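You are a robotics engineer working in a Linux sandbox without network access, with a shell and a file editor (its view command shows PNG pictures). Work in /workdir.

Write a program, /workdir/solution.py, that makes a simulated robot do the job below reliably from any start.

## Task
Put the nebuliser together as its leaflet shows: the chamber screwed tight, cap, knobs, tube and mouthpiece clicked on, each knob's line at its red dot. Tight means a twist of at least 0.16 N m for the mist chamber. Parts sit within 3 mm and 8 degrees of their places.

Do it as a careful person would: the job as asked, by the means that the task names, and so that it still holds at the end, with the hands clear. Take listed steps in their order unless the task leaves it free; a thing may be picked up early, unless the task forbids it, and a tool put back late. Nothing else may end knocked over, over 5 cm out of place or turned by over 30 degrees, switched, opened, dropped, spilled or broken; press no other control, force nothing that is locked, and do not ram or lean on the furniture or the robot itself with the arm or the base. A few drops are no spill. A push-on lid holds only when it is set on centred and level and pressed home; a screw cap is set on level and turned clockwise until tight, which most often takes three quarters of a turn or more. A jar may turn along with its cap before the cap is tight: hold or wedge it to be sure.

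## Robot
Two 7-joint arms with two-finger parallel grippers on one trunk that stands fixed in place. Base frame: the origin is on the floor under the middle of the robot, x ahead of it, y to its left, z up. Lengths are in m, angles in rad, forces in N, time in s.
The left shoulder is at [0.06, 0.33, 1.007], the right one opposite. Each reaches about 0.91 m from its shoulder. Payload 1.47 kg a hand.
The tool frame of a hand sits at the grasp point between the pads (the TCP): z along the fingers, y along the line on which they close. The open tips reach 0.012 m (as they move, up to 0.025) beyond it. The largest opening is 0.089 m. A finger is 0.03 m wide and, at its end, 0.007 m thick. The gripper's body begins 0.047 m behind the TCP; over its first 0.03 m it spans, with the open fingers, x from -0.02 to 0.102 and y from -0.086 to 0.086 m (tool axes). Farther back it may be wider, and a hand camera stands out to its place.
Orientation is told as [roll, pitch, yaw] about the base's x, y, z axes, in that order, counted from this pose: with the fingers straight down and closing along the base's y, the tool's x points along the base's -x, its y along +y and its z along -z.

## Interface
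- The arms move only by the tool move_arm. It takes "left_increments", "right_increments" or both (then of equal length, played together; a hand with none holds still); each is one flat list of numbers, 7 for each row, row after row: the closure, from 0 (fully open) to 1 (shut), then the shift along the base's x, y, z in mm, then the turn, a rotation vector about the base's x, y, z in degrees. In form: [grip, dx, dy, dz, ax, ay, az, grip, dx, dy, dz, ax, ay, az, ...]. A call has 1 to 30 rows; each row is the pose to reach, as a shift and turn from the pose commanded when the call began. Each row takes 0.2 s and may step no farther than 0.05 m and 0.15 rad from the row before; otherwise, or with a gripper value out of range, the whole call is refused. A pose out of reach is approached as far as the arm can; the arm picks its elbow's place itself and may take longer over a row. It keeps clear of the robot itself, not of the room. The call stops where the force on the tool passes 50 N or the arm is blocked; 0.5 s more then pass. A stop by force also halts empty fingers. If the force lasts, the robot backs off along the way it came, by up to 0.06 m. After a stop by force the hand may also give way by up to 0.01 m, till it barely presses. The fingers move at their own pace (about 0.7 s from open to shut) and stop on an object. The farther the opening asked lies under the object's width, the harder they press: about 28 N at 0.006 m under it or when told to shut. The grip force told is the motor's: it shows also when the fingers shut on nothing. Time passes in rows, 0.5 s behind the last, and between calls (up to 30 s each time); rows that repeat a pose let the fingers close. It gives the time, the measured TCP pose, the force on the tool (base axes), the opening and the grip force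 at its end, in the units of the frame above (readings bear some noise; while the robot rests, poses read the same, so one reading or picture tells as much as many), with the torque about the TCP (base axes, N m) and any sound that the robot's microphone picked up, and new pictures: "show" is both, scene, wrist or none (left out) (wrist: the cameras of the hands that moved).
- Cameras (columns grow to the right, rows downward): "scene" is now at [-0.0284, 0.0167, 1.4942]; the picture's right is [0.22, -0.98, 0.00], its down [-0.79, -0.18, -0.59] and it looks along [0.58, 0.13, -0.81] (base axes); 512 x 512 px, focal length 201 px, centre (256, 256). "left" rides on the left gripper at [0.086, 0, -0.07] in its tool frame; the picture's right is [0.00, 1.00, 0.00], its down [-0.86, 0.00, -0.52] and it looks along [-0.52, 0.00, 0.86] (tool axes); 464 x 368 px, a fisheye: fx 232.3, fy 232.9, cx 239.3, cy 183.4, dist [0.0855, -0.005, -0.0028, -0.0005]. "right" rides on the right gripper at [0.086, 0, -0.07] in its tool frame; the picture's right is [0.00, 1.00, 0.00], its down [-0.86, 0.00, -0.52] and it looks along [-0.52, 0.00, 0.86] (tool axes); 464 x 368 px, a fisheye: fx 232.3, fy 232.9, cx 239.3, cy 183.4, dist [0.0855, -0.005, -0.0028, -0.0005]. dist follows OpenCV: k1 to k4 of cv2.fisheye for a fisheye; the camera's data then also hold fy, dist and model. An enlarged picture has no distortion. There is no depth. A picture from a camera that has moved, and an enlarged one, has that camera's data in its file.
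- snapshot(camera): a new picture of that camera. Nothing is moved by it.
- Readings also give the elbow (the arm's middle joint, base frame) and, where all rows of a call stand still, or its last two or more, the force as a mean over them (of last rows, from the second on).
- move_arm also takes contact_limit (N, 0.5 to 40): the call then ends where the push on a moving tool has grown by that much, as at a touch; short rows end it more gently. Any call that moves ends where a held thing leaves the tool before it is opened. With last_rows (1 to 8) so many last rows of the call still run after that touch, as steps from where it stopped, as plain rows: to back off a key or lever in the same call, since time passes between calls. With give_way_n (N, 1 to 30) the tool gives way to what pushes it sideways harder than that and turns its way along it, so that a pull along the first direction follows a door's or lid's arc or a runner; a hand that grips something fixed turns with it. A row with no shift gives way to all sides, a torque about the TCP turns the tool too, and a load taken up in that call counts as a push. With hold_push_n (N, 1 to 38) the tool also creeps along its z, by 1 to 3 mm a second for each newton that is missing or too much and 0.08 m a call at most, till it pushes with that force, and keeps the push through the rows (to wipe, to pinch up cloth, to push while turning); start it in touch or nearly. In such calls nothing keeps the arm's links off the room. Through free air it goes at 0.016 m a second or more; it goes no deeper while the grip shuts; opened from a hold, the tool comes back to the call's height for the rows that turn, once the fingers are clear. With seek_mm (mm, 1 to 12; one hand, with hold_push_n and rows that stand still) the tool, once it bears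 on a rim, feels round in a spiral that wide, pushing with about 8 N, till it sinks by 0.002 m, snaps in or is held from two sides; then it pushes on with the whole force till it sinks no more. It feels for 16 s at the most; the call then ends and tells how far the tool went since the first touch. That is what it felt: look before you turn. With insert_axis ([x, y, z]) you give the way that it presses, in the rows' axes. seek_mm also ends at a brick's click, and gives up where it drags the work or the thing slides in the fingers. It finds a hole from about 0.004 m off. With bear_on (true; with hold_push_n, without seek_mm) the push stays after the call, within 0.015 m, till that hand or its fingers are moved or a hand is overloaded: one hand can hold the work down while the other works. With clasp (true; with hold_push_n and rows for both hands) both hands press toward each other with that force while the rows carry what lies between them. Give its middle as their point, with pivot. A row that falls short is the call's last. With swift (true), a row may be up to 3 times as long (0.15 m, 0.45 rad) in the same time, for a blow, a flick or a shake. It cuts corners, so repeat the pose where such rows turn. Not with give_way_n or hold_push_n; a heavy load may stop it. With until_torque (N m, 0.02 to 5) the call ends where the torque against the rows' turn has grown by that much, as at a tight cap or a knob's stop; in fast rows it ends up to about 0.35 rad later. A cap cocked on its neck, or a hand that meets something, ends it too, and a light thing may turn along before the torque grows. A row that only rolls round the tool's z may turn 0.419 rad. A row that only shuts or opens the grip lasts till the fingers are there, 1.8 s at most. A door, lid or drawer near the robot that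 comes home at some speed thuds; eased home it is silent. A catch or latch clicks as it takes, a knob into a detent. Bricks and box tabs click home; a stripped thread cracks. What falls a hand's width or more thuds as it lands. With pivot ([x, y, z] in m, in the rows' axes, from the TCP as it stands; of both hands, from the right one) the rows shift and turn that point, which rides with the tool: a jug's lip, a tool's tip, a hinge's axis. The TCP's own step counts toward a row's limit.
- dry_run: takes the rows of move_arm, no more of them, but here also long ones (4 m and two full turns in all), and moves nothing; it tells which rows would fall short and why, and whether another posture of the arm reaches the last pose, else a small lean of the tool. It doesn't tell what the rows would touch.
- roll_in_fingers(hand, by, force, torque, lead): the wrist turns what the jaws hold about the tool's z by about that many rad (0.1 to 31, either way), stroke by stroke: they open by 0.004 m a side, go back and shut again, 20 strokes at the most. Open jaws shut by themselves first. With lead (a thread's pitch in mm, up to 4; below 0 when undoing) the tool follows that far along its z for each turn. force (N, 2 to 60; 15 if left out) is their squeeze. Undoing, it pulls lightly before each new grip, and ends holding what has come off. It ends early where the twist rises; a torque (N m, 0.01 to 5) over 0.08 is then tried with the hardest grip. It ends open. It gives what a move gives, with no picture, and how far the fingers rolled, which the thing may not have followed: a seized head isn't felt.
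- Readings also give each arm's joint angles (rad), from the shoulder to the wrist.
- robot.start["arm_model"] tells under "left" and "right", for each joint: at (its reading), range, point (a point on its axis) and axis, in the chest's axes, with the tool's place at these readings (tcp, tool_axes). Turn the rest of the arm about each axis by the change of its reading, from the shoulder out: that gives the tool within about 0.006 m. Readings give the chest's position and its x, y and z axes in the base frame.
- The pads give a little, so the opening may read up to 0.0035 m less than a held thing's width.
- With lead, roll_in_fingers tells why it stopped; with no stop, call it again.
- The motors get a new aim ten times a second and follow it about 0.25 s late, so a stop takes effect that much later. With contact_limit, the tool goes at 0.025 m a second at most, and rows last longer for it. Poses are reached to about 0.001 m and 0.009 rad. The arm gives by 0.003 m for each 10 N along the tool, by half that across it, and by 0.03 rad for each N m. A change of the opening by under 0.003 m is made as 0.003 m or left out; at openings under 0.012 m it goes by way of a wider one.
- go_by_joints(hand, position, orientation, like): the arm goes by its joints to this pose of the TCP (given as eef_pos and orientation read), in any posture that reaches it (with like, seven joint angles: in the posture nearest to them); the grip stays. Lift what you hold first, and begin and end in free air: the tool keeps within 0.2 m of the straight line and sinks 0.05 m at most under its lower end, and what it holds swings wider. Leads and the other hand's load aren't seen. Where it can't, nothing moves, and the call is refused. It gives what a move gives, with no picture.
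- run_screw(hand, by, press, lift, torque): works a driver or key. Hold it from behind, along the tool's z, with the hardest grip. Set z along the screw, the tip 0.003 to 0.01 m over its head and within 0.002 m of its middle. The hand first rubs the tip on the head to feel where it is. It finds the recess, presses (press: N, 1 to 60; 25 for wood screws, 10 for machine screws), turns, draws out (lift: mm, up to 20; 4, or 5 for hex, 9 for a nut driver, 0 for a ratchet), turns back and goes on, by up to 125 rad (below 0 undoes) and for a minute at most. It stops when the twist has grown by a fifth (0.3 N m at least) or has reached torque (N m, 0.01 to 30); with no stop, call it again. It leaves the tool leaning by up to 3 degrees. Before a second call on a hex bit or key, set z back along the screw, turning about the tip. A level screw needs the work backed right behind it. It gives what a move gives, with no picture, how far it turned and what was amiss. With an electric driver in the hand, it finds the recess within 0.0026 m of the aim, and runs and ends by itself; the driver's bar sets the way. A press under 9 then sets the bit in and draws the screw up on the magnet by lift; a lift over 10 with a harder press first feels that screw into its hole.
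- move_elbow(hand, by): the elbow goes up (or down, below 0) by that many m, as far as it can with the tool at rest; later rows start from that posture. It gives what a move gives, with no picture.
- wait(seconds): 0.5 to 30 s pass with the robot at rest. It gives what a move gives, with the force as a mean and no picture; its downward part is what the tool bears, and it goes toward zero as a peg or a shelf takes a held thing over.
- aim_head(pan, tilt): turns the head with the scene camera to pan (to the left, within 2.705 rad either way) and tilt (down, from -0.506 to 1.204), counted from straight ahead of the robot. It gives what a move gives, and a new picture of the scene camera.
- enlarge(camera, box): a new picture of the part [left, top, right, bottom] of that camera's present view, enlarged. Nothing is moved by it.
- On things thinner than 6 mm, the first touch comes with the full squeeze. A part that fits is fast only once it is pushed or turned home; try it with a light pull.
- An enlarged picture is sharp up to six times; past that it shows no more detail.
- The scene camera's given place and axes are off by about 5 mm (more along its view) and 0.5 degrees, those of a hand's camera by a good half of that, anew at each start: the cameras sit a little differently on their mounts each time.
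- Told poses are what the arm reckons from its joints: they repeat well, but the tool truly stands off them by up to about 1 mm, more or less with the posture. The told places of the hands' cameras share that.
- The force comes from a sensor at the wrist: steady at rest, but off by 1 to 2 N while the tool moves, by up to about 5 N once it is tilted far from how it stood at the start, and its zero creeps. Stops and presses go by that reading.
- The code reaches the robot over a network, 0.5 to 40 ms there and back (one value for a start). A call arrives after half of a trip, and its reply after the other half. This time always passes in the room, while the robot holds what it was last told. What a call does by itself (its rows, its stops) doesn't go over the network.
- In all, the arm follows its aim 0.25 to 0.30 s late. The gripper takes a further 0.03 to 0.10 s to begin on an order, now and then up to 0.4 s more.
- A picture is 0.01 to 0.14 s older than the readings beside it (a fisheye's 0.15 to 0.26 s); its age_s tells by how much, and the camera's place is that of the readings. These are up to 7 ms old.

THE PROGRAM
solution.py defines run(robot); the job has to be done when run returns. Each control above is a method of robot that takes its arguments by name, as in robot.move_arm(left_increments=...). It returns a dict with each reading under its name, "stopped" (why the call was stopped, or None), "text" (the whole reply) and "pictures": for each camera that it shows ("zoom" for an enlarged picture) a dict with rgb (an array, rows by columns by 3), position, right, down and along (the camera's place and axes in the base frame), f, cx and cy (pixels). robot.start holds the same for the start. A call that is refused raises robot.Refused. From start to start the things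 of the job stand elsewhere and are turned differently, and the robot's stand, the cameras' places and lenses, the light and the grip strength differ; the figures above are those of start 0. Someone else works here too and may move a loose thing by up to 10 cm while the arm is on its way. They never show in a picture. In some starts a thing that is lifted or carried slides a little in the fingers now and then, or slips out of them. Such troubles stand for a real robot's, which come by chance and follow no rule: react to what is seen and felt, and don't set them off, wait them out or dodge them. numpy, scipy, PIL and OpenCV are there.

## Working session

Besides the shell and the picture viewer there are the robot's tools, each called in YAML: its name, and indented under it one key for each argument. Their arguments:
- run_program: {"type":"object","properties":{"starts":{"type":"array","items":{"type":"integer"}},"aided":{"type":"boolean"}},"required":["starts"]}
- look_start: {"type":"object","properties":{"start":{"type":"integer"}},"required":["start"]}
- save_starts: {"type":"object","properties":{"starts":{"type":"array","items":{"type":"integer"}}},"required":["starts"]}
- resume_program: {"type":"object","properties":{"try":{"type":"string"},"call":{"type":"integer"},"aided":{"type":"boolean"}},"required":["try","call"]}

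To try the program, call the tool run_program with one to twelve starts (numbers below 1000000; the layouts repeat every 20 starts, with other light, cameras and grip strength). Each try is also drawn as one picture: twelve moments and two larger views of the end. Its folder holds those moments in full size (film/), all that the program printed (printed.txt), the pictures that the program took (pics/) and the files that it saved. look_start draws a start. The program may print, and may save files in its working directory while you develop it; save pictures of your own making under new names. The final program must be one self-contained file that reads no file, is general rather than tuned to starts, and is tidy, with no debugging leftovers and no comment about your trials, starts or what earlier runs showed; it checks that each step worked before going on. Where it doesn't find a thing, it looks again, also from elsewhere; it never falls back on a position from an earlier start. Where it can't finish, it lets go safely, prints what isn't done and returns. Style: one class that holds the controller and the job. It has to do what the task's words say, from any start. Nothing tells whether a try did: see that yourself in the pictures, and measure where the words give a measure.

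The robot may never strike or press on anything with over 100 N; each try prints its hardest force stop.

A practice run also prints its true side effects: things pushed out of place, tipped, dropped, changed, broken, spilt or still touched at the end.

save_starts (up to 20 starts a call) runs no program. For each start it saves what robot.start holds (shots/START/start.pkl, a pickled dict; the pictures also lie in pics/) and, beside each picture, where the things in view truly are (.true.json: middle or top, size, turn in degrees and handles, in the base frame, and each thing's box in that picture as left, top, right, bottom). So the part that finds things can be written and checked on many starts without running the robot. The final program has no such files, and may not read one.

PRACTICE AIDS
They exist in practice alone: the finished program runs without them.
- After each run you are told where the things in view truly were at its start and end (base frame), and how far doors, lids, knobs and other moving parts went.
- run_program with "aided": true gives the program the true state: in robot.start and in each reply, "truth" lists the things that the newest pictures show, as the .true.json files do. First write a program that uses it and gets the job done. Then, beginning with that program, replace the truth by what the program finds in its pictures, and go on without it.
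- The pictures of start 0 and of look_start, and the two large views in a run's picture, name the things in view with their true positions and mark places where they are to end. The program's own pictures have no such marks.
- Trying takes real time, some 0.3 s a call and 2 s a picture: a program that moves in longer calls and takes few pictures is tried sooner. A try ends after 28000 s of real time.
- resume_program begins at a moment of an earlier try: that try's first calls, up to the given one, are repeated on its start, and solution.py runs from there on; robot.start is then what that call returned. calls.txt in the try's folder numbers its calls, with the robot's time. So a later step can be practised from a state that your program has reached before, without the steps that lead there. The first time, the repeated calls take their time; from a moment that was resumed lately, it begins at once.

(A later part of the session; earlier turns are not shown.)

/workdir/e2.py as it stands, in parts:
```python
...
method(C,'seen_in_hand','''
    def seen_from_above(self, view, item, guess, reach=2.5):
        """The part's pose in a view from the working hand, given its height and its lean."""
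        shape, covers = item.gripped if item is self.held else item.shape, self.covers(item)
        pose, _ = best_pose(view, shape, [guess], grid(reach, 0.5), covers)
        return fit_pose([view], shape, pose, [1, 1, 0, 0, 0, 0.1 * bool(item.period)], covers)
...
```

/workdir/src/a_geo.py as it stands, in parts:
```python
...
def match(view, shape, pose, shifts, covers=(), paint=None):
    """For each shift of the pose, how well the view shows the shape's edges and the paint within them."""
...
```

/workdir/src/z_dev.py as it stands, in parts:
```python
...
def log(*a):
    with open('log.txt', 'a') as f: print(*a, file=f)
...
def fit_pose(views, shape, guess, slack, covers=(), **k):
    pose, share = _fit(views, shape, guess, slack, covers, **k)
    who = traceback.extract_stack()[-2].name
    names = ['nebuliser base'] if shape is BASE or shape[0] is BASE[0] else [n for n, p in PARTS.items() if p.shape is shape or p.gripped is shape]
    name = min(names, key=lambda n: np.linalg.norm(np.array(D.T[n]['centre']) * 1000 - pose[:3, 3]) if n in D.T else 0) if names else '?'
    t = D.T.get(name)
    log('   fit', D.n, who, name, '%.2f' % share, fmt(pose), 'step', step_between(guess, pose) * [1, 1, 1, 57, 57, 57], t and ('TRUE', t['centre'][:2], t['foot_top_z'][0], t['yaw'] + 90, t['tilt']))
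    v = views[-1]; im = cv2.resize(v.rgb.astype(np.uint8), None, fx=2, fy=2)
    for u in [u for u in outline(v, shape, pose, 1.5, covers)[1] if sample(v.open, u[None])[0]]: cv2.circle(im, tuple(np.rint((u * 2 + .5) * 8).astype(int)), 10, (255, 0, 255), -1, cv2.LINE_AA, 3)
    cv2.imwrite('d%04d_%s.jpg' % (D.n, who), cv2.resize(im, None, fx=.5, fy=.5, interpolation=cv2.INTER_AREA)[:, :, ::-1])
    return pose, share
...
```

run_program:
  starts: [20,21,23,25,26,27,28,29,31,33]
  aided: true

```text
start 20: the program ran to its end; ended at 731 s after 442 calls; force stops 0; side effects: none; picture: runs/021_start20/film.png
truly, at the start (base frame, m): nebuliser base middle [0.679, 0.019, 0.785], turned -90.0 degrees; cup holder ring middle [0.585, 0.169, 0.758], turned -90.0 degrees; medicine cup middle [0.586, 0.254, 0.766], turned -90.0 degrees; green baffle middle [0.67, 0.169, 0.773], turned -90.0 degrees; air filter middle [0.668, -0.131, 0.761], turned -90.0 degrees; mist chamber middle [0.691, 0.253, 0.791], turned -90.0 degrees; ribbed tube middle [0.755, 0.173, 0.782], turned -90.0 degrees; mouthpiece middle [0.748, -0.132, 0.775], turned -90.0 degrees; filter cap middle [0.668, -0.201, 0.763], turned -90.0 degrees; mist knob middle [0.588, -0.131, 0.759], turned -90.0 degrees; timer knob middle [0.588, -0.201, 0.759], turned -90.0 degrees; plaster pack middle [0.565, 0.42, 0.748], turned -87.0 degrees; folded green t-shirt middle [0.661, -0.425, 0.771], turned -89.0 degrees; nebuliser parts board middle [0.669, 0.019, 0.751], turned -90.0 degrees
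truly, at the end (base frame, m): nebuliser base middle [0.678, 0.018, 0.785], turned -91.0 degrees; cup holder ring middle [0.677, -0.027, 0.821], turned -94.0 degrees; medicine cup middle [0.677, -0.027, 0.822], turned -92.0 degrees; green baffle middle [0.677, -0.028, 0.832], turned -91.0 degrees; air filter middle [0.707, 0.068, 0.813], turned -91.0 degrees; mist chamber middle [0.678, -0.027, 0.843], turned -91.0 degrees; ribbed tube middle [0.678, -0.027, 0.898], turned -90.0 degrees; mouthpiece middle [0.678, -0.027, 0.939], turned -91.0 degrees; filter cap middle [0.707, 0.068, 0.816], turned -87.0 degrees; mist knob middle [0.654, 0.083, 0.812], turned -91.0 degrees; timer knob middle [0.653, 0.037, 0.812], turned -90.0 degrees; plaster pack middle [0.565, 0.42, 0.748], turned -87.0 degrees; folded green t-shirt middle [0.661, -0.425, 0.771], turned -89.0 degrees; gauze pack middle [0.64, 0.415, 0.748], turned -94.0 degrees; folded green t-shirt middle [0.66, -0.434, 0.75], turned -91.0 degrees; ointment pack middle [0.715, 0.42, 0.748], turned -88.0 degrees
END t 731.1 calls 442 fitted 10

start 21: the program ran to its end; ended at 669 s after 456 calls; force stops 0; side effects: neb baffle is still touched; picture: runs/021_start21/film.png
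truly, at the start (base frame, m): nebuliser base middle [0.684, 0.032, 0.785], turned -91.0 degrees; cup holder ring middle [0.59, 0.183, 0.758], turned -91.0 degrees; medicine cup middle [0.591, 0.268, 0.766], turned -91.0 degrees; green baffle middle [0.675, 0.182, 0.773], turned -91.0 degrees; air filter middle [0.672, -0.118, 0.761], turned -91.0 degrees; mist chamber middle [0.696, 0.267, 0.791], turned -91.0 degrees; ribbed tube middle [0.76, 0.186, 0.782], turned -91.0 degrees; mouthpiece middle [0.752, -0.118, 0.775], turned -91.0 degrees; filter cap middle [0.672, -0.188, 0.763], turned -91.0 degrees; mist knob middle [0.592, -0.117, 0.759], turned -91.0 degrees; timer knob middle [0.592, -0.187, 0.759], turned -91.0 degrees; nebuliser parts board middle [0.674, 0.032, 0.751], turned -91.0 degrees; folded green t-shirt middle [0.661, -0.425, 0.771], turned -89.0 degrees
truly, at the end (base frame, m): nebuliser base middle [0.683, 0.032, 0.785], turned -91.0 degrees; cup holder ring middle [0.682, -0.015, 0.825], turned -92.0 degrees; medicine cup middle [0.682, -0.015, 0.826], turned -93.0 degrees; green baffle middle [0.678, -0.019, 0.884], turned -90.0 degrees; air filter middle [0.712, 0.082, 0.813], turned -91.0 degrees; mist chamber middle [0.696, 0.267, 0.791], turned -91.0 degrees; ribbed tube middle [0.76, 0.186, 0.782], turned -91.0 degrees; mouthpiece middle [0.752, -0.119, 0.775], turned -91.0 degrees; filter cap middle [0.712, 0.081, 0.816], turned -91.0 degrees; mist knob middle [0.658, 0.096, 0.812], turned -90.0 degrees; timer knob middle [0.658, 0.05, 0.812], turned -90.0 degrees; nebuliser parts board middle [0.674, 0.032, 0.751], turned -91.0 degrees; folded green t-shirt middle [0.661, -0.425, 0.771], turned -89.0 degrees; folded green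 t-shirt middle [0.66, -0.434, 0.75], turned -91.0 degrees; nebuliser leaflet middle [1.011, 0.156, 0.873], turned -95.0 degrees; green t-shirt middle [0.964, -0.289, 0.777], its own corners (two of the hem, then the upper outer ends) [[0.884, -0.289, 0.742], [0.958, -0.278, 0.741], [1.013, -0.383, 0.741], [0.91, -0.207, 0.741]], the middle of its top edge [1.048, -0.303, 0.745], 19% lying open
the timer knob is not where it was
the green baffle does not go on
END t 668.5 calls 456 fitted 6

start 23: the program ran to its end; ended at 568 s after 386 calls; force stops 0; side effects: neb baffle is still touched; picture: runs/021_start23/film.png
truly, at the start (base frame, m): nebuliser base middle [0.696, 0.025, 0.785], turned -87.0 degrees; cup holder ring middle [0.593, 0.17, 0.758], turned -87.0 degrees; medicine cup middle [0.589, 0.255, 0.766], turned -87.0 degrees; green baffle middle [0.678, 0.175, 0.773], turned -87.0 degrees; air filter middle [0.694, -0.125, 0.761], turned -87.0 degrees; mist chamber middle [0.694, 0.261, 0.791], turned -87.0 degrees; ribbed tube middle [0.763, 0.184, 0.782], turned -87.0 degrees; mouthpiece middle [0.773, -0.121, 0.775], turned -87.0 degrees; filter cap middle [0.697, -0.195, 0.763], turned -87.0 degrees; mist knob middle [0.614, -0.129, 0.759], turned -87.0 degrees; timer knob middle [0.617, -0.199, 0.759], turned -87.0 degrees; plaster pack middle [0.565, 0.42, 0.748], turned -87.0 degrees; folded green t-shirt middle [0.661, -0.425, 0.771], turned -89.0 degrees; gauze pack middle [0.64, 0.415, 0.748], turned -94.0 degrees; nebuliser parts board middle [0.686, 0.025, 0.751], turned -87.0 degrees
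truly, at the end (base frame, m): nebuliser base middle [0.696, 0.026, 0.785], turned -87.0 degrees; cup holder ring middle [0.699, -0.014, 0.827], turned -69.0 degrees; medicine cup middle [0.699, -0.016, 0.828], turned -69.0 degrees; green baffle middle [0.658, -0.004, 0.88], turned -87.0 degrees; air filter middle [0.721, 0.077, 0.813], turned -87.0 degrees; mist chamber middle [0.694, 0.261, 0.791], turned -87.0 degrees; ribbed tube middle [0.763, 0.184, 0.782], turned -87.0 degrees; mouthpiece middle [0.773, -0.12, 0.775], turned -87.0 degrees; filter cap middle [0.721, 0.078, 0.816], turned -87.0 degrees; mist knob middle [0.666, 0.089, 0.812], turned -87.0 degrees; timer knob middle [0.669, 0.043, 0.812], turned -88.0 degrees; nebuliser parts board middle [0.686, 0.025, 0.751], turned -87.0 degrees; folded green t-shirt middle [0.661, -0.425, 0.771], turned -89.0 degrees; folded green t-shirt middle [0.66, -0.434, 0.75], turned -91.0 degrees; nebuliser leaflet middle [1.0, 0.105, 0.873], turned -92.0 degrees; green t-shirt middle [0.964, -0.289, 0.777], its own corners (two of the hem, then the upper outer ends) [[0.884, -0.289, 0.742], [0.958, -0.278, 0.741], [1.013, -0.383, 0.741], [0.91, -0.207, 0.741]], the middle of its top edge [1.048, -0.303, 0.745], 19% lying open
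the medicine cup is not in its place
END t 567.4 calls 386 fitted 6

start 25: the program ran to its end; ended at 113 s after 57 calls; force stops 0; side effects: neb filter is still touched; picture: runs/021_start25/film.png
truly, at the start (base frame, m): nebuliser base middle [0.69, 0.043, 0.785], turned -86.0 degrees; cup holder ring middle [0.586, 0.187, 0.758], turned -86.0 degrees; medicine cup middle [0.58, 0.271, 0.766], turned -86.0 degrees; green baffle middle [0.671, 0.192, 0.773], turned -86.0 degrees; air filter middle [0.69, -0.107, 0.761], turned -86.0 degrees; mist chamber middle [0.685, 0.278, 0.791], turned -86.0 degrees; ribbed tube middle [0.755, 0.203, 0.782], turned -86.0 degrees; mouthpiece middle [0.77, -0.102, 0.775], turned -86.0 degrees; filter cap middle [0.695, -0.177, 0.763], turned -86.0 degrees; mist knob middle [0.61, -0.112, 0.759], turned -86.0 degrees; timer knob middle [0.615, -0.182, 0.759], turned -86.0 degrees; plaster pack middle [0.565, 0.42, 0.748], turned -87.0 degrees; folded green t-shirt middle [0.661, -0.425, 0.771], turned -89.0 degrees; gauze pack middle [0.64, 0.415, 0.748], turned -94.0 degrees; nebuliser parts board middle [0.68, 0.042, 0.751], turned -86.0 degrees; folded green t-shirt middle [0.66, -0.434, 0.75], turned -91.0 degrees
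truly, at the end (base frame, m): nebuliser base middle [0.69, 0.043, 0.785], turned -86.0 degrees; cup holder ring middle [0.586, 0.187, 0.758], turned -86.0 degrees; medicine cup middle [0.58, 0.271, 0.766], turned -86.0 degrees; green baffle middle [0.671, 0.192, 0.773], turned -86.0 degrees; air filter middle [0.717, 0.096, 0.843], turned -93.0 degrees; mist chamber middle [0.685, 0.278, 0.791], turned -86.0 degrees; ribbed tube middle [0.755, 0.203, 0.782], turned -86.0 degrees; mouthpiece middle [0.77, -0.102, 0.775], turned -86.0 degrees; filter cap middle [0.695, -0.177, 0.763], turned -86.0 degrees; mist knob middle [0.61, -0.112, 0.759], turned -86.0 degrees; timer knob middle [0.615, -0.182, 0.759], turned -86.0 degrees; nebuliser parts board middle [0.68, 0.042, 0.751], turned -86.0 degrees; gauze pack middle [0.64, 0.415, 0.748], turned -94.0 degrees; plaster pack middle [0.565, 0.42, 0.748], turned -87.0 degrees; ointment pack middle [0.715, 0.42, 0.748], turned -88.0 degrees; wipe pack middle [0.79, 0.415, 0.748], turned -92.0 degrees
the air filter is not where it was
the air filter does not go on
END t 113.0 calls 57 fitted 0

start 26: the program ran to its end; ended at 122 s after 62 calls; force stops 0; side effects: none; picture: runs/021_start26/film.png
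truly, at the start (base frame, m): nebuliser base middle [0.685, 0.03, 0.785], turned -92.0 degrees; cup holder ring middle [0.595, 0.184, 0.758], turned -92.0 degrees; medicine cup middle [0.598, 0.269, 0.766], turned -92.0 degrees; green baffle middle [0.68, 0.181, 0.773], turned -92.0 degrees; air filter middle [0.67, -0.119, 0.761], turned -92.0 degrees; mist chamber middle [0.703, 0.265, 0.791], turned -92.0 degrees; ribbed tube middle [0.765, 0.183, 0.782], turned -92.0 degrees; mouthpiece middle [0.749, -0.122, 0.775], turned -92.0 degrees; filter cap middle [0.667, -0.189, 0.763], turned -92.0 degrees; mist knob middle [0.59, -0.116, 0.759], turned -92.0 degrees; timer knob middle [0.587, -0.186, 0.759], turned -92.0 degrees; plaster pack middle [0.565, 0.42, 0.748], turned -87.0 degrees; gauze pack middle [0.64, 0.415, 0.748], turned -94.0 degrees
truly, at the end (base frame, m): nebuliser base middle [0.685, 0.03, 0.785], turned -92.0 degrees; cup holder ring middle [0.595, 0.184, 0.758], turned -92.0 degrees; medicine cup middle [0.598, 0.269, 0.766], turned -92.0 degrees; green baffle middle [0.68, 0.181, 0.773], turned -92.0 degrees; air filter middle [0.715, 0.08, 0.813], turned -92.0 degrees; mist chamber middle [0.703, 0.265, 0.791], turned -92.0 degrees; ribbed tube middle [0.765, 0.183, 0.782], turned -92.0 degrees; mouthpiece middle [0.749, -0.122, 0.775], turned -92.0 degrees; filter cap middle [0.666, -0.188, 0.763], turned -95.0 degrees; mist knob middle [0.59, -0.116, 0.759], turned -92.0 degrees; timer knob middle [0.587, -0.186, 0.759], turned -92.0 degrees; gauze pack middle [0.64, 0.415, 0.748], turned -94.0 degrees; plaster pack middle [0.565, 0.42, 0.748], turned -87.0 degrees; ointment pack middle [0.715, 0.42, 0.748], turned -88.0 degrees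; nebuliser parts board middle [0.675, 0.031, 0.751], turned -92.0 degrees; folded green t-shirt middle [0.661, -0.425, 0.771], turned -89.0 degrees
the filter cap slipped out of the fingers
END t 122.1 calls 62 fitted 1

start 27: the program ran to its end; ended at 295 s after 172 calls; force stops 0; side effects: neb ring is still touched; picture: runs/021_start27/film.png
truly, at the start (base frame, m): nebuliser base middle [0.69, 0.02, 0.785], turned -90.0 degrees; cup holder ring middle [0.595, 0.17, 0.758], turned -90.0 degrees; medicine cup middle [0.595, 0.255, 0.766], turned -90.0 degrees; green baffle middle [0.68, 0.17, 0.773], turned -90.0 degrees; air filter middle [0.68, -0.13, 0.761], turned -90.0 degrees; mist chamber middle [0.7, 0.255, 0.791], turned -90.0 degrees; ribbed tube middle [0.765, 0.175, 0.782], turned -90.0 degrees; mouthpiece middle [0.76, -0.13, 0.775], turned -90.0 degrees; filter cap middle [0.68, -0.2, 0.763], turned -90.0 degrees; mist knob middle [0.6, -0.13, 0.759], turned -90.0 degrees; timer knob middle [0.6, -0.2, 0.759], turned -90.0 degrees; plaster pack middle [0.565, 0.42, 0.748], turned -87.0 degrees; folded green t-shirt middle [0.661, -0.425, 0.771], turned -89.0 degrees; folded green t-shirt middle [0.66, -0.434, 0.75], turned -91.0 degrees; nebuliser parts board middle [0.68, 0.02, 0.751], turned -90.0 degrees
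truly, at the end (base frame, m): nebuliser base middle [0.69, 0.02, 0.785], turned -90.0 degrees; cup holder ring middle [0.637, -0.006, 0.849], turned -90.0 degrees; medicine cup middle [0.595, 0.255, 0.766], turned -90.0 degrees; green baffle middle [0.68, 0.17, 0.773], turned -90.0 degrees; mist chamber middle [0.7, 0.255, 0.791], turned -90.0 degrees; ribbed tube middle [0.765, 0.175, 0.782], turned -90.0 degrees; mouthpiece middle [0.76, -0.13, 0.775], turned -90.0 degrees; filter cap middle [0.718, 0.07, 0.816], turned -90.0 degrees; mist knob middle [0.664, 0.084, 0.812], turned -90.0 degrees; timer knob middle [0.664, 0.038, 0.812], turned -90.0 degrees; nebuliser parts board middle [0.68, 0.02, 0.751], turned -90.0 degrees; folded green t-shirt middle [0.661, -0.425, 0.771], turned -89.0 degrees; folded green t-shirt middle [0.66, -0.434, 0.75], turned -91.0 degrees; green t-shirt middle [0.964, -0.289, 0.777], its own corners (two of the hem, then the upper outer ends) [[0.884, -0.289, 0.742], [0.958, -0.278, 0.741], [1.013, -0.383, 0.741], [0.91, -0.207, 0.741]], the middle of its top edge [1.048, -0.303, 0.745], 19% lying open; nebuliser leaflet middle [1.029, 0.099, 0.873], turned -94.0 degrees; purple dish middle [0.87, -0.515, 0.751], turned -90.0 degrees
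the base is not where it was
END t 295.1 calls 172 fitted 4

start 28: the program ran to its end; ended at 192 s after 114 calls; force stops 0; side effects: none; picture: runs/021_start28/film.png
truly, at the start (base frame, m): nebuliser base middle [0.689, 0.024, 0.785], turned -88.0 degrees; cup holder ring middle [0.59, 0.172, 0.758], turned -88.0 degrees; medicine cup middle [0.588, 0.257, 0.766], turned -88.0 degrees; green baffle middle [0.675, 0.174, 0.773], turned -88.0 degrees; air filter middle [0.683, -0.126, 0.761], turned -88.0 degrees; mist chamber middle [0.693, 0.259, 0.791], turned -88.0 degrees; ribbed tube middle [0.76, 0.181, 0.782], turned -88.0 degrees; mouthpiece middle [0.763, -0.124, 0.775], turned -88.0 degrees; filter cap middle [0.685, -0.196, 0.763], turned -88.0 degrees; mist knob middle [0.603, -0.128, 0.759], turned -88.0 degrees; timer knob middle [0.605, -0.198, 0.759], turned -88.0 degrees; plaster pack middle [0.565, 0.42, 0.748], turned -87.0 degrees; gauze pack middle [0.64, 0.415, 0.748], turned -94.0 degrees; ointment pack middle [0.715, 0.42, 0.748], turned -88.0 degrees
truly, at the end (base frame, m): nebuliser base middle [0.689, 0.024, 0.785], turned -88.0 degrees; cup holder ring middle [0.59, 0.172, 0.758], turned -88.0 degrees; medicine cup middle [0.588, 0.257, 0.766], turned -88.0 degrees; green baffle middle [0.675, 0.174, 0.773], turned -88.0 degrees; mist chamber middle [0.693, 0.259, 0.791], turned -88.0 degrees; ribbed tube middle [0.76, 0.181, 0.782], turned -88.0 degrees; mouthpiece middle [0.763, -0.124, 0.775], turned -88.0 degrees; filter cap middle [0.715, 0.075, 0.816], turned -89.0 degrees; mist knob middle [0.661, 0.087, 0.813], turned -82.0 degrees; timer knob middle [0.605, -0.198, 0.759], turned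 -88.0 degrees; nebuliser parts board middle [0.679, 0.024, 0.751], turned -88.0 degrees; plaster pack middle [0.565, 0.42, 0.748], turned -87.0 degrees; gauze pack middle [0.64, 0.415, 0.748], turned -94.0 degrees; ointment pack middle [0.715, 0.42, 0.748], turned -88.0 degrees; wipe pack middle [0.79, 0.415, 0.748], turned -92.0 degrees; nebuliser leaflet middle [1.015, 0.151, 0.873], turned -85.0 degrees
the mist knob does not sit right
END t 191.6 calls 114 fitted 2

start 29: the program crashed; ended at 14 s after 6 calls; force stops 0; side effects: none; picture: runs/021_start29/film.png
truly, at the start (base frame, m): nebuliser base middle [0.683, 0.024, 0.785], turned -88.0 degrees; cup holder ring middle [0.584, 0.171, 0.758], turned -88.0 degrees; medicine cup middle [0.581, 0.256, 0.766], turned -88.0 degrees; green baffle middle [0.669, 0.174, 0.773], turned -88.0 degrees; air filter middle [0.677, -0.126, 0.761], turned -88.0 degrees; mist chamber middle [0.686, 0.259, 0.791], turned -88.0 degrees; ribbed tube middle [0.753, 0.181, 0.782], turned -88.0 degrees; mouthpiece middle [0.757, -0.124, 0.775], turned -88.0 degrees; filter cap middle [0.679, -0.196, 0.763], turned -88.0 degrees; mist knob middle [0.597, -0.128, 0.759], turned -88.0 degrees; timer knob middle [0.599, -0.198, 0.759], turned -88.0 degrees
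truly, at the end (base frame, m): nebuliser base middle [0.683, 0.024, 0.785], turned -88.0 degrees; cup holder ring middle [0.584, 0.171, 0.758], turned -88.0 degrees; medicine cup middle [0.581, 0.256, 0.766], turned -88.0 degrees; green baffle middle [0.669, 0.174, 0.773], turned -88.0 degrees; air filter middle [0.677, -0.126, 0.761], turned -88.0 degrees; mist chamber middle [0.686, 0.259, 0.791], turned -88.0 degrees; ribbed tube middle [0.753, 0.181, 0.782], turned -88.0 degrees; mouthpiece middle [0.757, -0.124, 0.775], turned -88.0 degrees; filter cap middle [0.679, -0.196, 0.763], turned -88.0 degrees; mist knob middle [0.597, -0.128, 0.759], turned -88.0 degrees; timer knob middle [0.599, -0.198, 0.759], turned -88.0 degrees; nebuliser parts board middle [0.673, 0.024, 0.751], turned -88.0 degrees; folded green t-shirt middle [0.661, -0.425, 0.771], turned -89.0 degrees; folded green t-shirt middle [0.66, -0.434, 0.75], turned -91.0 degrees; nebuliser leaflet middle [0.994, 0.104, 0.873], turned -97.0 degrees; purple dish middle [0.87, -0.515, 0.751], turned -90.0 degrees
END t 14.5 calls 6 fitted 0
Traceback (most recent call last):
  File "solution.py", line 1162, in run
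    try: (globals().get('experiment') or Dev.run)(s)
         ~~~~~~~~~~~~~~~~~~~~~~~~~~~~~~~~~~~~~~~~^^^
  File "solution.py", line 1092, in run
    self.prepare()
    ~~~~~~~~~~~~^^
  File "solution.py", line 1086, in prepare
    self.calibrate()
    ~~~~~~~~~~~~~~^^
  File "solution.py", line 723, in calibrate
    pose = self.match_base(view, 28, [3, 3, 5, 0.01, 0.01, 0.03])
  File "solution.py", line 711, in match_base
    raise Trouble("the base is not where it was")
<run_path>.Trouble: the base is not where it was

start 31: the program ran to its end; ended at 771 s after 472 calls; force stops 0; side effects: none; picture: runs/021_start31/film.png
truly, at the start (base frame, m): nebuliser base middle [0.7, 0.044, 0.785], turned -87.0 degrees; cup holder ring middle [0.598, 0.19, 0.758], turned -87.0 degrees; medicine cup middle [0.594, 0.275, 0.766], turned -87.0 degrees; green baffle middle [0.683, 0.194, 0.773], turned -87.0 degrees; air filter middle [0.697, -0.106, 0.761], turned -87.0 degrees; mist chamber middle [0.699, 0.28, 0.791], turned -87.0 degrees; ribbed tube middle [0.768, 0.203, 0.782], turned -87.0 degrees; mouthpiece middle [0.777, -0.102, 0.775], turned -87.0 degrees; filter cap middle [0.7, -0.176, 0.763], turned -87.0 degrees; mist knob middle [0.617, -0.109, 0.759], turned -87.0 degrees; timer knob middle [0.62, -0.179, 0.759], turned -87.0 degrees
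truly, at the end (base frame, m): nebuliser base middle [0.7, 0.045, 0.785], turned -88.0 degrees; cup holder ring middle [0.702, -0.001, 0.821], turned -88.0 degrees; medicine cup middle [0.702, -0.001, 0.822], turned -88.0 degrees; green baffle middle [0.703, 0.0, 0.832], turned -86.0 degrees; mist chamber middle [0.701, 0.0, 0.843], turned -87.0 degrees; ribbed tube middle [0.701, 0.0, 0.898], turned -88.0 degrees; mouthpiece middle [0.701, 0.0, 0.939], turned -87.0 degrees; filter cap middle [0.725, 0.096, 0.816], turned -87.0 degrees; mist knob middle [0.671, 0.107, 0.812], turned -87.0 degrees; timer knob middle [0.673, 0.061, 0.812], turned -87.0 degrees; plaster pack middle [0.565, 0.42, 0.748], turned -87.0 degrees; folded green t-shirt middle [0.661, -0.425, 0.771], turned -89.0 degrees; gauze pack middle [0.64, 0.415, 0.748], turned -94.0 degrees; folded green t-shirt middle [0.66, -0.434, 0.75], turned -91.0 degrees; ointment pack middle [0.715, 0.42, 0.748], turned -88.0 degrees; wipe pack middle [0.79, 0.415, 0.748], turned -92.0 degrees
END t 771.5 calls 472 fitted 10

start 33: the program ran to its end; ended at 319 s after 188 calls; force stops 0; side effects: neb ring is still touched; picture: runs/021_start33/film.png
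truly, at the start (base frame, m): nebuliser base middle [0.692, 0.014, 0.785], turned -88.0 degrees; cup holder ring middle [0.591, 0.161, 0.758], turned -88.0 degrees; medicine cup middle [0.588, 0.245, 0.766], turned -88.0 degrees; green baffle middle [0.676, 0.164, 0.773], turned -88.0 degrees; air filter middle [0.688, -0.136, 0.761], turned -88.0 degrees; mist chamber middle [0.693, 0.25, 0.791], turned -88.0 degrees; ribbed tube middle [0.761, 0.172, 0.782], turned -88.0 degrees; mouthpiece middle [0.768, -0.133, 0.775], turned -88.0 degrees; filter cap middle [0.691, -0.206, 0.763], turned -88.0 degrees; mist knob middle [0.608, -0.139, 0.759], turned -88.0 degrees; timer knob middle [0.611, -0.209, 0.759], turned -88.0 degrees; folded green t-shirt middle [0.661, -0.425, 0.771], turned -89.0 degrees; folded green t-shirt middle [0.66, -0.434, 0.75], turned -91.0 degrees; nebuliser parts board middle [0.682, 0.014, 0.751], turned -88.0 degrees
truly, at the end (base frame, m): nebuliser base middle [0.692, 0.014, 0.785], turned -88.0 degrees; cup holder ring middle [0.639, -0.015, 0.849], turned -88.0 degrees; medicine cup middle [0.588, 0.245, 0.766], turned -88.0 degrees; green baffle middle [0.676, 0.164, 0.773], turned -88.0 degrees; air filter middle [0.718, 0.065, 0.813], turned -88.0 degrees; mist chamber middle [0.693, 0.25, 0.791], turned -88.0 degrees; ribbed tube middle [0.761, 0.172, 0.782], turned -88.0 degrees; mouthpiece middle [0.768, -0.133, 0.775], turned -88.0 degrees; filter cap middle [0.718, 0.065, 0.816], turned -88.0 degrees; mist knob middle [0.663, 0.077, 0.812], turned -87.0 degrees; timer knob middle [0.665, 0.031, 0.812], turned -88.0 degrees; nebuliser parts board middle [0.682, 0.014, 0.751], turned -88.0 degrees; folded green t-shirt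 middle [0.661, -0.425, 0.771], turned -89.0 degrees; folded green t-shirt middle [0.66, -0.434, 0.75], turned -91.0 degrees; nebuliser leaflet middle [1.01, 0.071, 0.873], turned -93.0 degrees; green t-shirt middle [0.964, -0.289, 0.777], its own corners (two of the hem, then the upper outer ends) [[0.884, -0.289, 0.742], [0.958, -0.278, 0.741], [1.013, -0.383, 0.741], [0.91, -0.207, 0.741]], the middle of its top edge [1.048, -0.303, 0.745], 19% lying open
the mist knob is not where it was
the base is not where it was
END t 319.4 calls 188 fitted 4
```

```bash
cd /workdir && cat > lg.py <<'E'
import sys,re
# lg.py run first last [keep-held]
d,a,b=sys.argv[1],int(sys.argv[2]),int(sys.argv[3]); out=[]
for l in open('runs/%s/log.txt'%d):
    m=re.match(r'\s*(?:held |fit )?(\d+) ',l); l=l.rstrip()
    if m: n=int(m[1])
    if not a<=n<=b: continue
    l=re.sub(r' +',' ',l); l=re.sub(r'stopped in row \d+ \(\w+ hand\): the (\w+ \w+).*','STOP \\1',l)
    if l.startswith(' held'):
        if out and re.match(r'%d t'%n,out[-1]): out[-1]+=' |'+l.split(' off')[1].replace(' seen','')
        continue
    l=re.sub(r' step \[.*?\]','',l).replace("('TRUE', ",'T ').replace('seen_from_','').replace('set_on/','')
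    out.append(l[:170])
print('\n'.join(out))
E
grep "=====" runs/021_start2[13]/log.txt | grep "ring\|cup\|baffle"; python3 lg.py 021_start25 44 57; python3 lg.py 021_start28 96 114
```

```text
runs/021_start21/log.txt:===== cup holder ring after call 170
runs/021_start21/log.txt:===== medicine cup after call 198
runs/021_start21/log.txt:===== green baffle after call 221
runs/021_start23/log.txt:===== cup holder ring after call 167
runs/021_start23/log.txt:===== medicine cup after call 204
runs/021_start23/log.txt:===== green baffle after call 228
44 t100 play r [712. 91.2 857.2] yaw 50.1 sl 152.7 L [-0.7 0. 0.2 -0.03] w 20.2 2 | [ 0.3 1. -0.6] tilt 0 yaw -3.0
 fit 46 side air filter 0.85 [715.2 94.3 817.48] yaw 50.1 sl 0.2 T [0.715, 0.095], 0.819, -3.0, 0)
 fit 46 above air filter 0.69 [714.65 94.16 818.94] yaw 50.1 sl 0.2 T [0.715, 0.095], 0.819, -3.0, 0)
 fit 46 side air filter 0.89 [715.3 94.11 817.4 ] yaw 50.1 sl 0.2 T [0.715, 0.095], 0.819, -3.0, 0)
 fit 46 above air filter 0.79 [714.32 93.9 817.4 ] yaw 50.1 sl 0.2 T [0.715, 0.095], 0.819, -3.0, 0)
47 t102 play r [713.2 91.8 852.1] yaw 50.3 sl 153.1 L [-0.7 -0.1 0.1 -0.04] w 20.2 2 | [ 0.1 0.5 -0.5] tilt 1 yaw -3.0
48 t103 settle/play r [712.1 91.9 852. ] yaw 50.3 sl 153.1 L [-0.7 -0.2 -0.2 -0.04] w 20.2 3 | [ 0.2 0.4 -0.4] tilt 1 yaw -3.0
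49 t104 settle/play r [713.1 90.8 852. ] yaw 50.3 sl 153.1 L [-0.7 -0.3 -0.2 -0.03] w 20.2 3 | [ 0.2 0.5 -0.4] tilt 0 yaw -3.0
50 t105 settle/play r [712.3 91.7 852. ] yaw 50.3 sl 153.1 L [-0.9 -0.2 -0.8 -0.05] w 20.2 3 | [ 0. 0.6 -0.4] tilt 1 yaw -3.0
51 t106 settle/play r [713.2 91.9 851.8] yaw 50.3 sl 153.1 L [-0.7 -0.5 -0.6 -0.02] w 20.2 3 | [ 0.1 0.4 -0.2] tilt 1 yaw -3.0
52 t107 lower/play r [713.5 92. 847.2] yaw 50.3 sl 153.2 L [ 0.1 0.4 0.4 -0.01] w 20.2 3 STOP force on | [-0.1 0.4 -0.6] tilt 0 yaw -3.0
53 t108 lower/play r [713.5 91.8 850.9] yaw 50.3 sl 153.1 L [ 0.1 0.4 0.4 -0.01] w 20.2 3 | [-0.2 0.5 -0.3] tilt 0 yaw -3.0
54 t109 lower/settle/play r [713.2 91.8 849.6] yaw 50.3 sl 153.1 L [ 0. 0.5 0.6 -0.01] w 20.2 2 | [0.1 0.5 0. ] tilt 0 yaw -3.0
55 t110 lower/settle/play r [714. 93.2 850. ] yaw 50.3 sl 153.1 L [ 0.1 0.4 0.3 -0.01] w 20.2 3 | [ 0.3 0.1 -0.4] tilt 0 yaw -3.0
56 t111 lower/settle/play r [714. 93.1 849.9] yaw 50.3 sl 153.1 L [ 0.1 0.5 0.3 -0.01] w 20.2 3 | [ 0.3 0.2 -0.3] tilt 0 yaw -3.0
57 t113 lift/play r [714.4 92.5 870.8] yaw 50.3 sl 153.1 L [-0.2 0.3 -0.3 -0.02] w 20.2 3 | [-0.1 0.8 -0.2] tilt 0 yaw -3.0
!!!!! TROUBLE the air filter does not go on
96 t170 take/settle/play r [ 602.2 -127.9 784.9] yaw 30.1 sl 160.1 L [ 0.3 -0.1 -0.2 0. ] w 44.0 0
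97 t171 take/grip/play r [ 602.3 -128.1 784.8] yaw 30.1 sl 160.1 L [ 0.1 -0.2 -0.2 0. ] w 24.0 23
 fit 98 above mist knob 0.96 [ 602.13 -127.91 751.05] yaw 1.5 sl 0.0 T [0.603, -0.128], 0.751, 2.0, 0)
99 t173 lift/play r [ 602.1 -128.4 804.4] yaw 30.1 sl 160.1 L [ 0.2 -0.4 0.1 0. ] w 24.0 22 | [0.1 0.2 0.1] tilt 0 yaw 2.0
100 t177 travel/play r [623.9 66.3 870.3] yaw 30.1 sl 159.8 L [ 0.1 -0.2 -0.3 0. ] w 24.0 23 | [ 1.1 -0.5 0.2] tilt 0 yaw 1.0
 fit 101 match_base nebuliser base 0.84 [688.33 23.93 751.05] yaw 1.3 sl 0.0 T [0.689, 0.024], 0.751, 2.0, 0)
102 t179 play r [661.3 87.1 870.1] yaw 29.9 sl 160.2 L [ 0.2 0.1 0.6 -0.01] w 24.0 23 | [ 0.9 -0.3 0.4] tilt 0 yaw 1.0
103 t181 play r [661.4 87.1 856.4] yaw 29.5 sl 160.2 L [ 0.2 -0.2 0. 0.01] w 24.0 23 | [ 0.8 -0.3 0.1] tilt 0 yaw 1.0
 fit 105 side mist knob 0.86 [661.09 87.3 822.91] yaw 0.9 sl 0.2 T [0.662, 0.087], 0.823, 1.0, 0)
 fit 105 above mist knob 0.93 [660.92 87.28 822.65] yaw 0.9 sl 0.1 T [0.662, 0.087], 0.823, 1.0, 0)
 fit 105 side mist knob 0.86 [661.09 87.3 822.91] yaw 0.9 sl 0.2 T [0.662, 0.087], 0.823, 1.0, 0)
 fit 105 above mist knob 0.94 [661.09 87.37 822.91] yaw 1.1 sl 0.2 T [0.662, 0.087], 0.823, 1.0, 0)
106 t184 play r [660.5 87.1 851. ] yaw 30.0 sl 160.2 L [ 0.5 0. -0.1 0.01] w 24.0 23 | [ 1. -0.3 0.5] tilt 0 yaw 1.0
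107 t185 settle/play r [661.7 87. 851.4] yaw 30.0 sl 160.2 L [ 0.6 -0.2 -0.2 0.01] w 24.0 23 | [ 0.8 -0.2 0.1] tilt 0 yaw 1.0
108 t186 lower/play r [661.8 87.4 847.1] yaw 30.0 sl 160.2 L [-0.3 0. 0.3 0.01] w 24.0 23 STOP force on | [ 0.7 -0.6 0.4] tilt 1 yaw 2.0
109 t188 lower/bear/play r [660.6 87.2 844. ] yaw 30.1 sl 160.3 L [1. 2.2 1.2 0. ] w 24.0 23 | [ 0.8 -0.2 0.5] tilt 1 yaw 2.0
110 t189 lower/play r [660.8 87.3 840.7] yaw 30.1 sl 160.5 L [ 0.4 1.9 -0.5 -0.02] w 24.0 23 STOP force on | [ 0.7 -0.2 -0.2] tilt 2 yaw 2.0
111 t190 release/play r [660.8 86.3 841.6] yaw 30.1 sl 160.5 L [-0.3 0.2 -0.1 -0.01] w 36.0 0
112 t192 release/play r [660.4 86.3 882. ] yaw 30.1 sl 160.5 L [-0.4 0.1 0.1 -0.01] w 36.0 0
 fit 113 side mist knob 0.93 [661. 87.38 804.98] yaw 1.3 sl 0.1 T [0.661, 0.087], 0.805, 8.0, 0)
 fit 114 above mist knob 0.87 [660.91 87.6 805.05] yaw 7.3 sl 0.0 T [0.661, 0.087], 0.805, 8.0, 0)
!!!!! TROUBLE the mist knob does not sit right
```

```bash
cd /workdir && python3 lg.py 021_start21 181 198 | grep -v settle; python3 lg.py 021_start23 180 204 | grep -v settle
```

```text
 fit 181 above cup holder ring 0.71 [589.65 184.18 750.32] yaw -20.0 sl 0.0 T [0.59, 0.183], 0.751, -1.0, 0)
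182 t309 lift/play l [590.9 183.1 804.1] yaw -20.3 sl 159.9 L [ 0.4 -0.1 -0.2 0.02] w 51.3 18 | [ 1. -1.3 0.8] tilt 0 yaw -1.0
183 t314 travel/play l [631.9 7. 873. ] yaw -20.3 sl 159.9 L [ 0.6 -0.4 0.3 0.04] w 51.3 19 | [-0. -1.2 0.9] tilt 0 yaw -1.0
 fit 184 match_base nebuliser base 0.94 [684.09 33.09 750.32] yaw -0.3 sl 0.0 T [0.684, 0.032], 0.751, -1.0, 0)
185 t316 play l [684.9 -12.5 873.5] yaw -20.3 sl 159.9 L [ 0.6 -0.1 0.3 0.02] w 51.3 19 | [-0. -0.7 0.4] tilt 0 yaw -1.0
186 t317 play l [684.8 -11.8 860.3] yaw -20.3 sl 159.9 L [0.6 0. 0. 0.02] w 51.3 19 | [ 0.1 -1.4 0.6] tilt 0 yaw -1.0
 fit 188 side cup holder ring 0.70 [684.96 -12.1 827.06] yaw -20.0 sl 1.1 T [0.684, -0.013], 0.828, -1.0, 0)
 fit 188 above cup holder ring 0.72 [684.64 -11.83 827.02] yaw -20.0 sl 0.0 T [0.684, -0.013], 0.828, -1.0, 0)
 fit 188 side cup holder ring 0.70 [685. -12.03 827.07] yaw -20.0 sl 1.0 T [0.684, -0.013], 0.828, -1.0, 0)
 fit 188 above cup holder ring 0.91 [684.59 -11.59 827.07] yaw -20.0 sl 1.0 T [0.684, -0.013], 0.828, -1.0, 0)
189 t321 play l [683.8 -12.6 854.2] yaw -20.3 sl 159.9 L [ 0.6 -0.2 0.2 0.03] w 51.3 18 | [-0.6 -0.4 0.7] tilt 0 yaw -1.0
194 t327 lower/play l [684.4 -12.3 846.7] yaw -20.2 sl 159.9 L [0.4 0.1 0.9 0. ] w 51.3 19 STOP force on | [-0.2 -0.7 1.2] tilt 0 yaw -1.0
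195 t328 release/play l [684.4 -12.3 846.7] yaw -20.2 sl 159.9 L [ 0.3 -0.1 0.5 0. ] w 63.3 0
196 t330 release/play l [683.3 -11.4 882.9] yaw -20.3 sl 159.9 L [-0.2 0.1 0. -0.01] w 63.3 0
 fit 197 side cup holder ring 0.85 [685.09 -12.5 813.72] yaw -0.3 sl 0.2 T [0.684, -0.013], 0.814, -1.0, 0)
 fit 198 above cup holder ring 0.75 [683.82 -12.22 813.32] yaw -0.3 sl 0.0 T [0.684, -0.013], 0.814, -1.0, 0)
===== medicine cup after call 198
180 t302 travel/play l [646.3 -1.2 872. ] yaw -19.9 sl 159.7 L [-1. 0.2 -0.4 0.01] w 50.4 16 | [ 1. -0.1 2.1] tilt 1 yaw -4.0
 fit 181 match_base nebuliser base 0.92 [695.26 24.83 749.38] yaw 3.1 sl 0.0 T [0.696, 0.025], 0.751, 3.0, 0)
182 t304 play l [699.1 -20.1 873.2] yaw -19.8 sl 160.0 L [-0.9 0.4 -0.3 0. ] w 50.4 16 | [ 1.4 -0.1 1.9] tilt 0 yaw -4.0
183 t306 play l [698.9 -21.4 859.5] yaw -19.9 sl 160.0 L [-0.9 0.2 -0.3 0.01] w 50.4 16 | [1.5 0.1 1.6] tilt 0 yaw -4.0
 fit 185 side cup holder ring 0.81 [698.55 -21.64 827.37] yaw -20.1 sl 1.6 T [0.699, -0.021], 0.827, -4.0, 0)
 fit 185 above cup holder ring 0.58 [698.4 -21.02 826.08] yaw -20.1 sl 0.0 T [0.699, -0.021], 0.827, -4.0, 0)
 fit 185 side cup holder ring 0.78 [698.49 -21.52 827.32] yaw -20.1 sl 2.2 T [0.699, -0.021], 0.827, -4.0, 0)
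 fit 185 above cup holder ring 0.81 [698.8 -21.37 827.31] yaw -20.1 sl 2.2 T [0.699, -0.021], 0.827, -4.0, 0)
186 t310 play l [698.2 -20.2 853.2] yaw -20.0 sl 160.1 L [-1. 0.4 -0.4 0.02] w 50.4 16 | [ 0.3 -0.3 1.9] tilt 1 yaw -4.0
189 t313 lower/play l [698.9 -21.2 851.4] yaw -20.0 sl 160.2 L [0.4 0.1 0.3 0.01] w 50.4 16 STOP force on | [ 0.6 -0.4 1.7] tilt 1 yaw -4.0
190 t314 lower/bear/play l [698.4 -20.8 850.9] yaw -19.8 sl 160.1 L [ 0.9 -0.1 4. 0.02] w 50.4 16 | [ 0.2 -0.6 2.2] tilt 0 yaw -4.0
191 t316 lower/bear/play l [698.3 -20.7 850.6] yaw -19.8 sl 160.1 L [0.3 0.4 7.9 0.02] w 50.4 16 | [ 0.3 -0.6 1.5] tilt 1 yaw -4.0
192 t317 unload/bear/play l [698.3 -20.8 850.5] yaw -19.9 sl 160.0 L [0. 0.3 0. 0.01] w 50.4 16 | [ 0.2 -0.7 1.6] tilt 1 yaw -4.0
193 t318 lower/play l [698. -20.8 853.7] yaw -19.9 sl 160.0 L [-0.1 0.5 -0.3 -0.01] w 50.4 16 | [ 0.5 -0.7 1.4] tilt 1 yaw -4.0
198 t324 lower/play l [698.7 -21.2 850.8] yaw -19.9 sl 160.0 L [ 0. 0.1 0.3 -0.02] w 50.4 16 STOP force on | [ 0.8 -0.3 1.3] tilt 1 yaw -4.0
199 t325 lower/bear/play l [697.4 -20. 846.9] yaw -19.9 sl 160.5 L [ 0.7 0.4 -0.3 -0.01] w 50.4 16 | [ 0.3 -0.6 2.2] tilt 1 yaw -4.0
200 t326 lower/play l [697.5 -20.3 846.2] yaw -19.9 sl 160.5 L [ 0.2 0.3 0.1 -0.02] w 50.4 16 STOP force on | [ 0.2 -0.2 1.9] tilt 1 yaw -4.0
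201 t327 release/play l [697.5 -20.3 846.2] yaw -19.9 sl 160.5 L [ 0.1 0.1 0. -0.01] w 63.5 0
202 t329 release/play l [697.6 -19.9 882.3] yaw -19.9 sl 160.5 L [ 0. -0.5 -0.1 0.01] w 63.5 0
 fit 203 side cup holder ring 0.96 [697.61 -20.09 814.43] yaw 3.1 sl 0.4 T [0.697, -0.02], 0.814, -4.0, 0)
 fit 204 above cup holder ring 0.54 [696.41 -20.21 812.38] yaw 3.1 sl 0.0 T [0.697, -0.02], 0.814, -4.0, 0)
===== medicine cup after call 204
```

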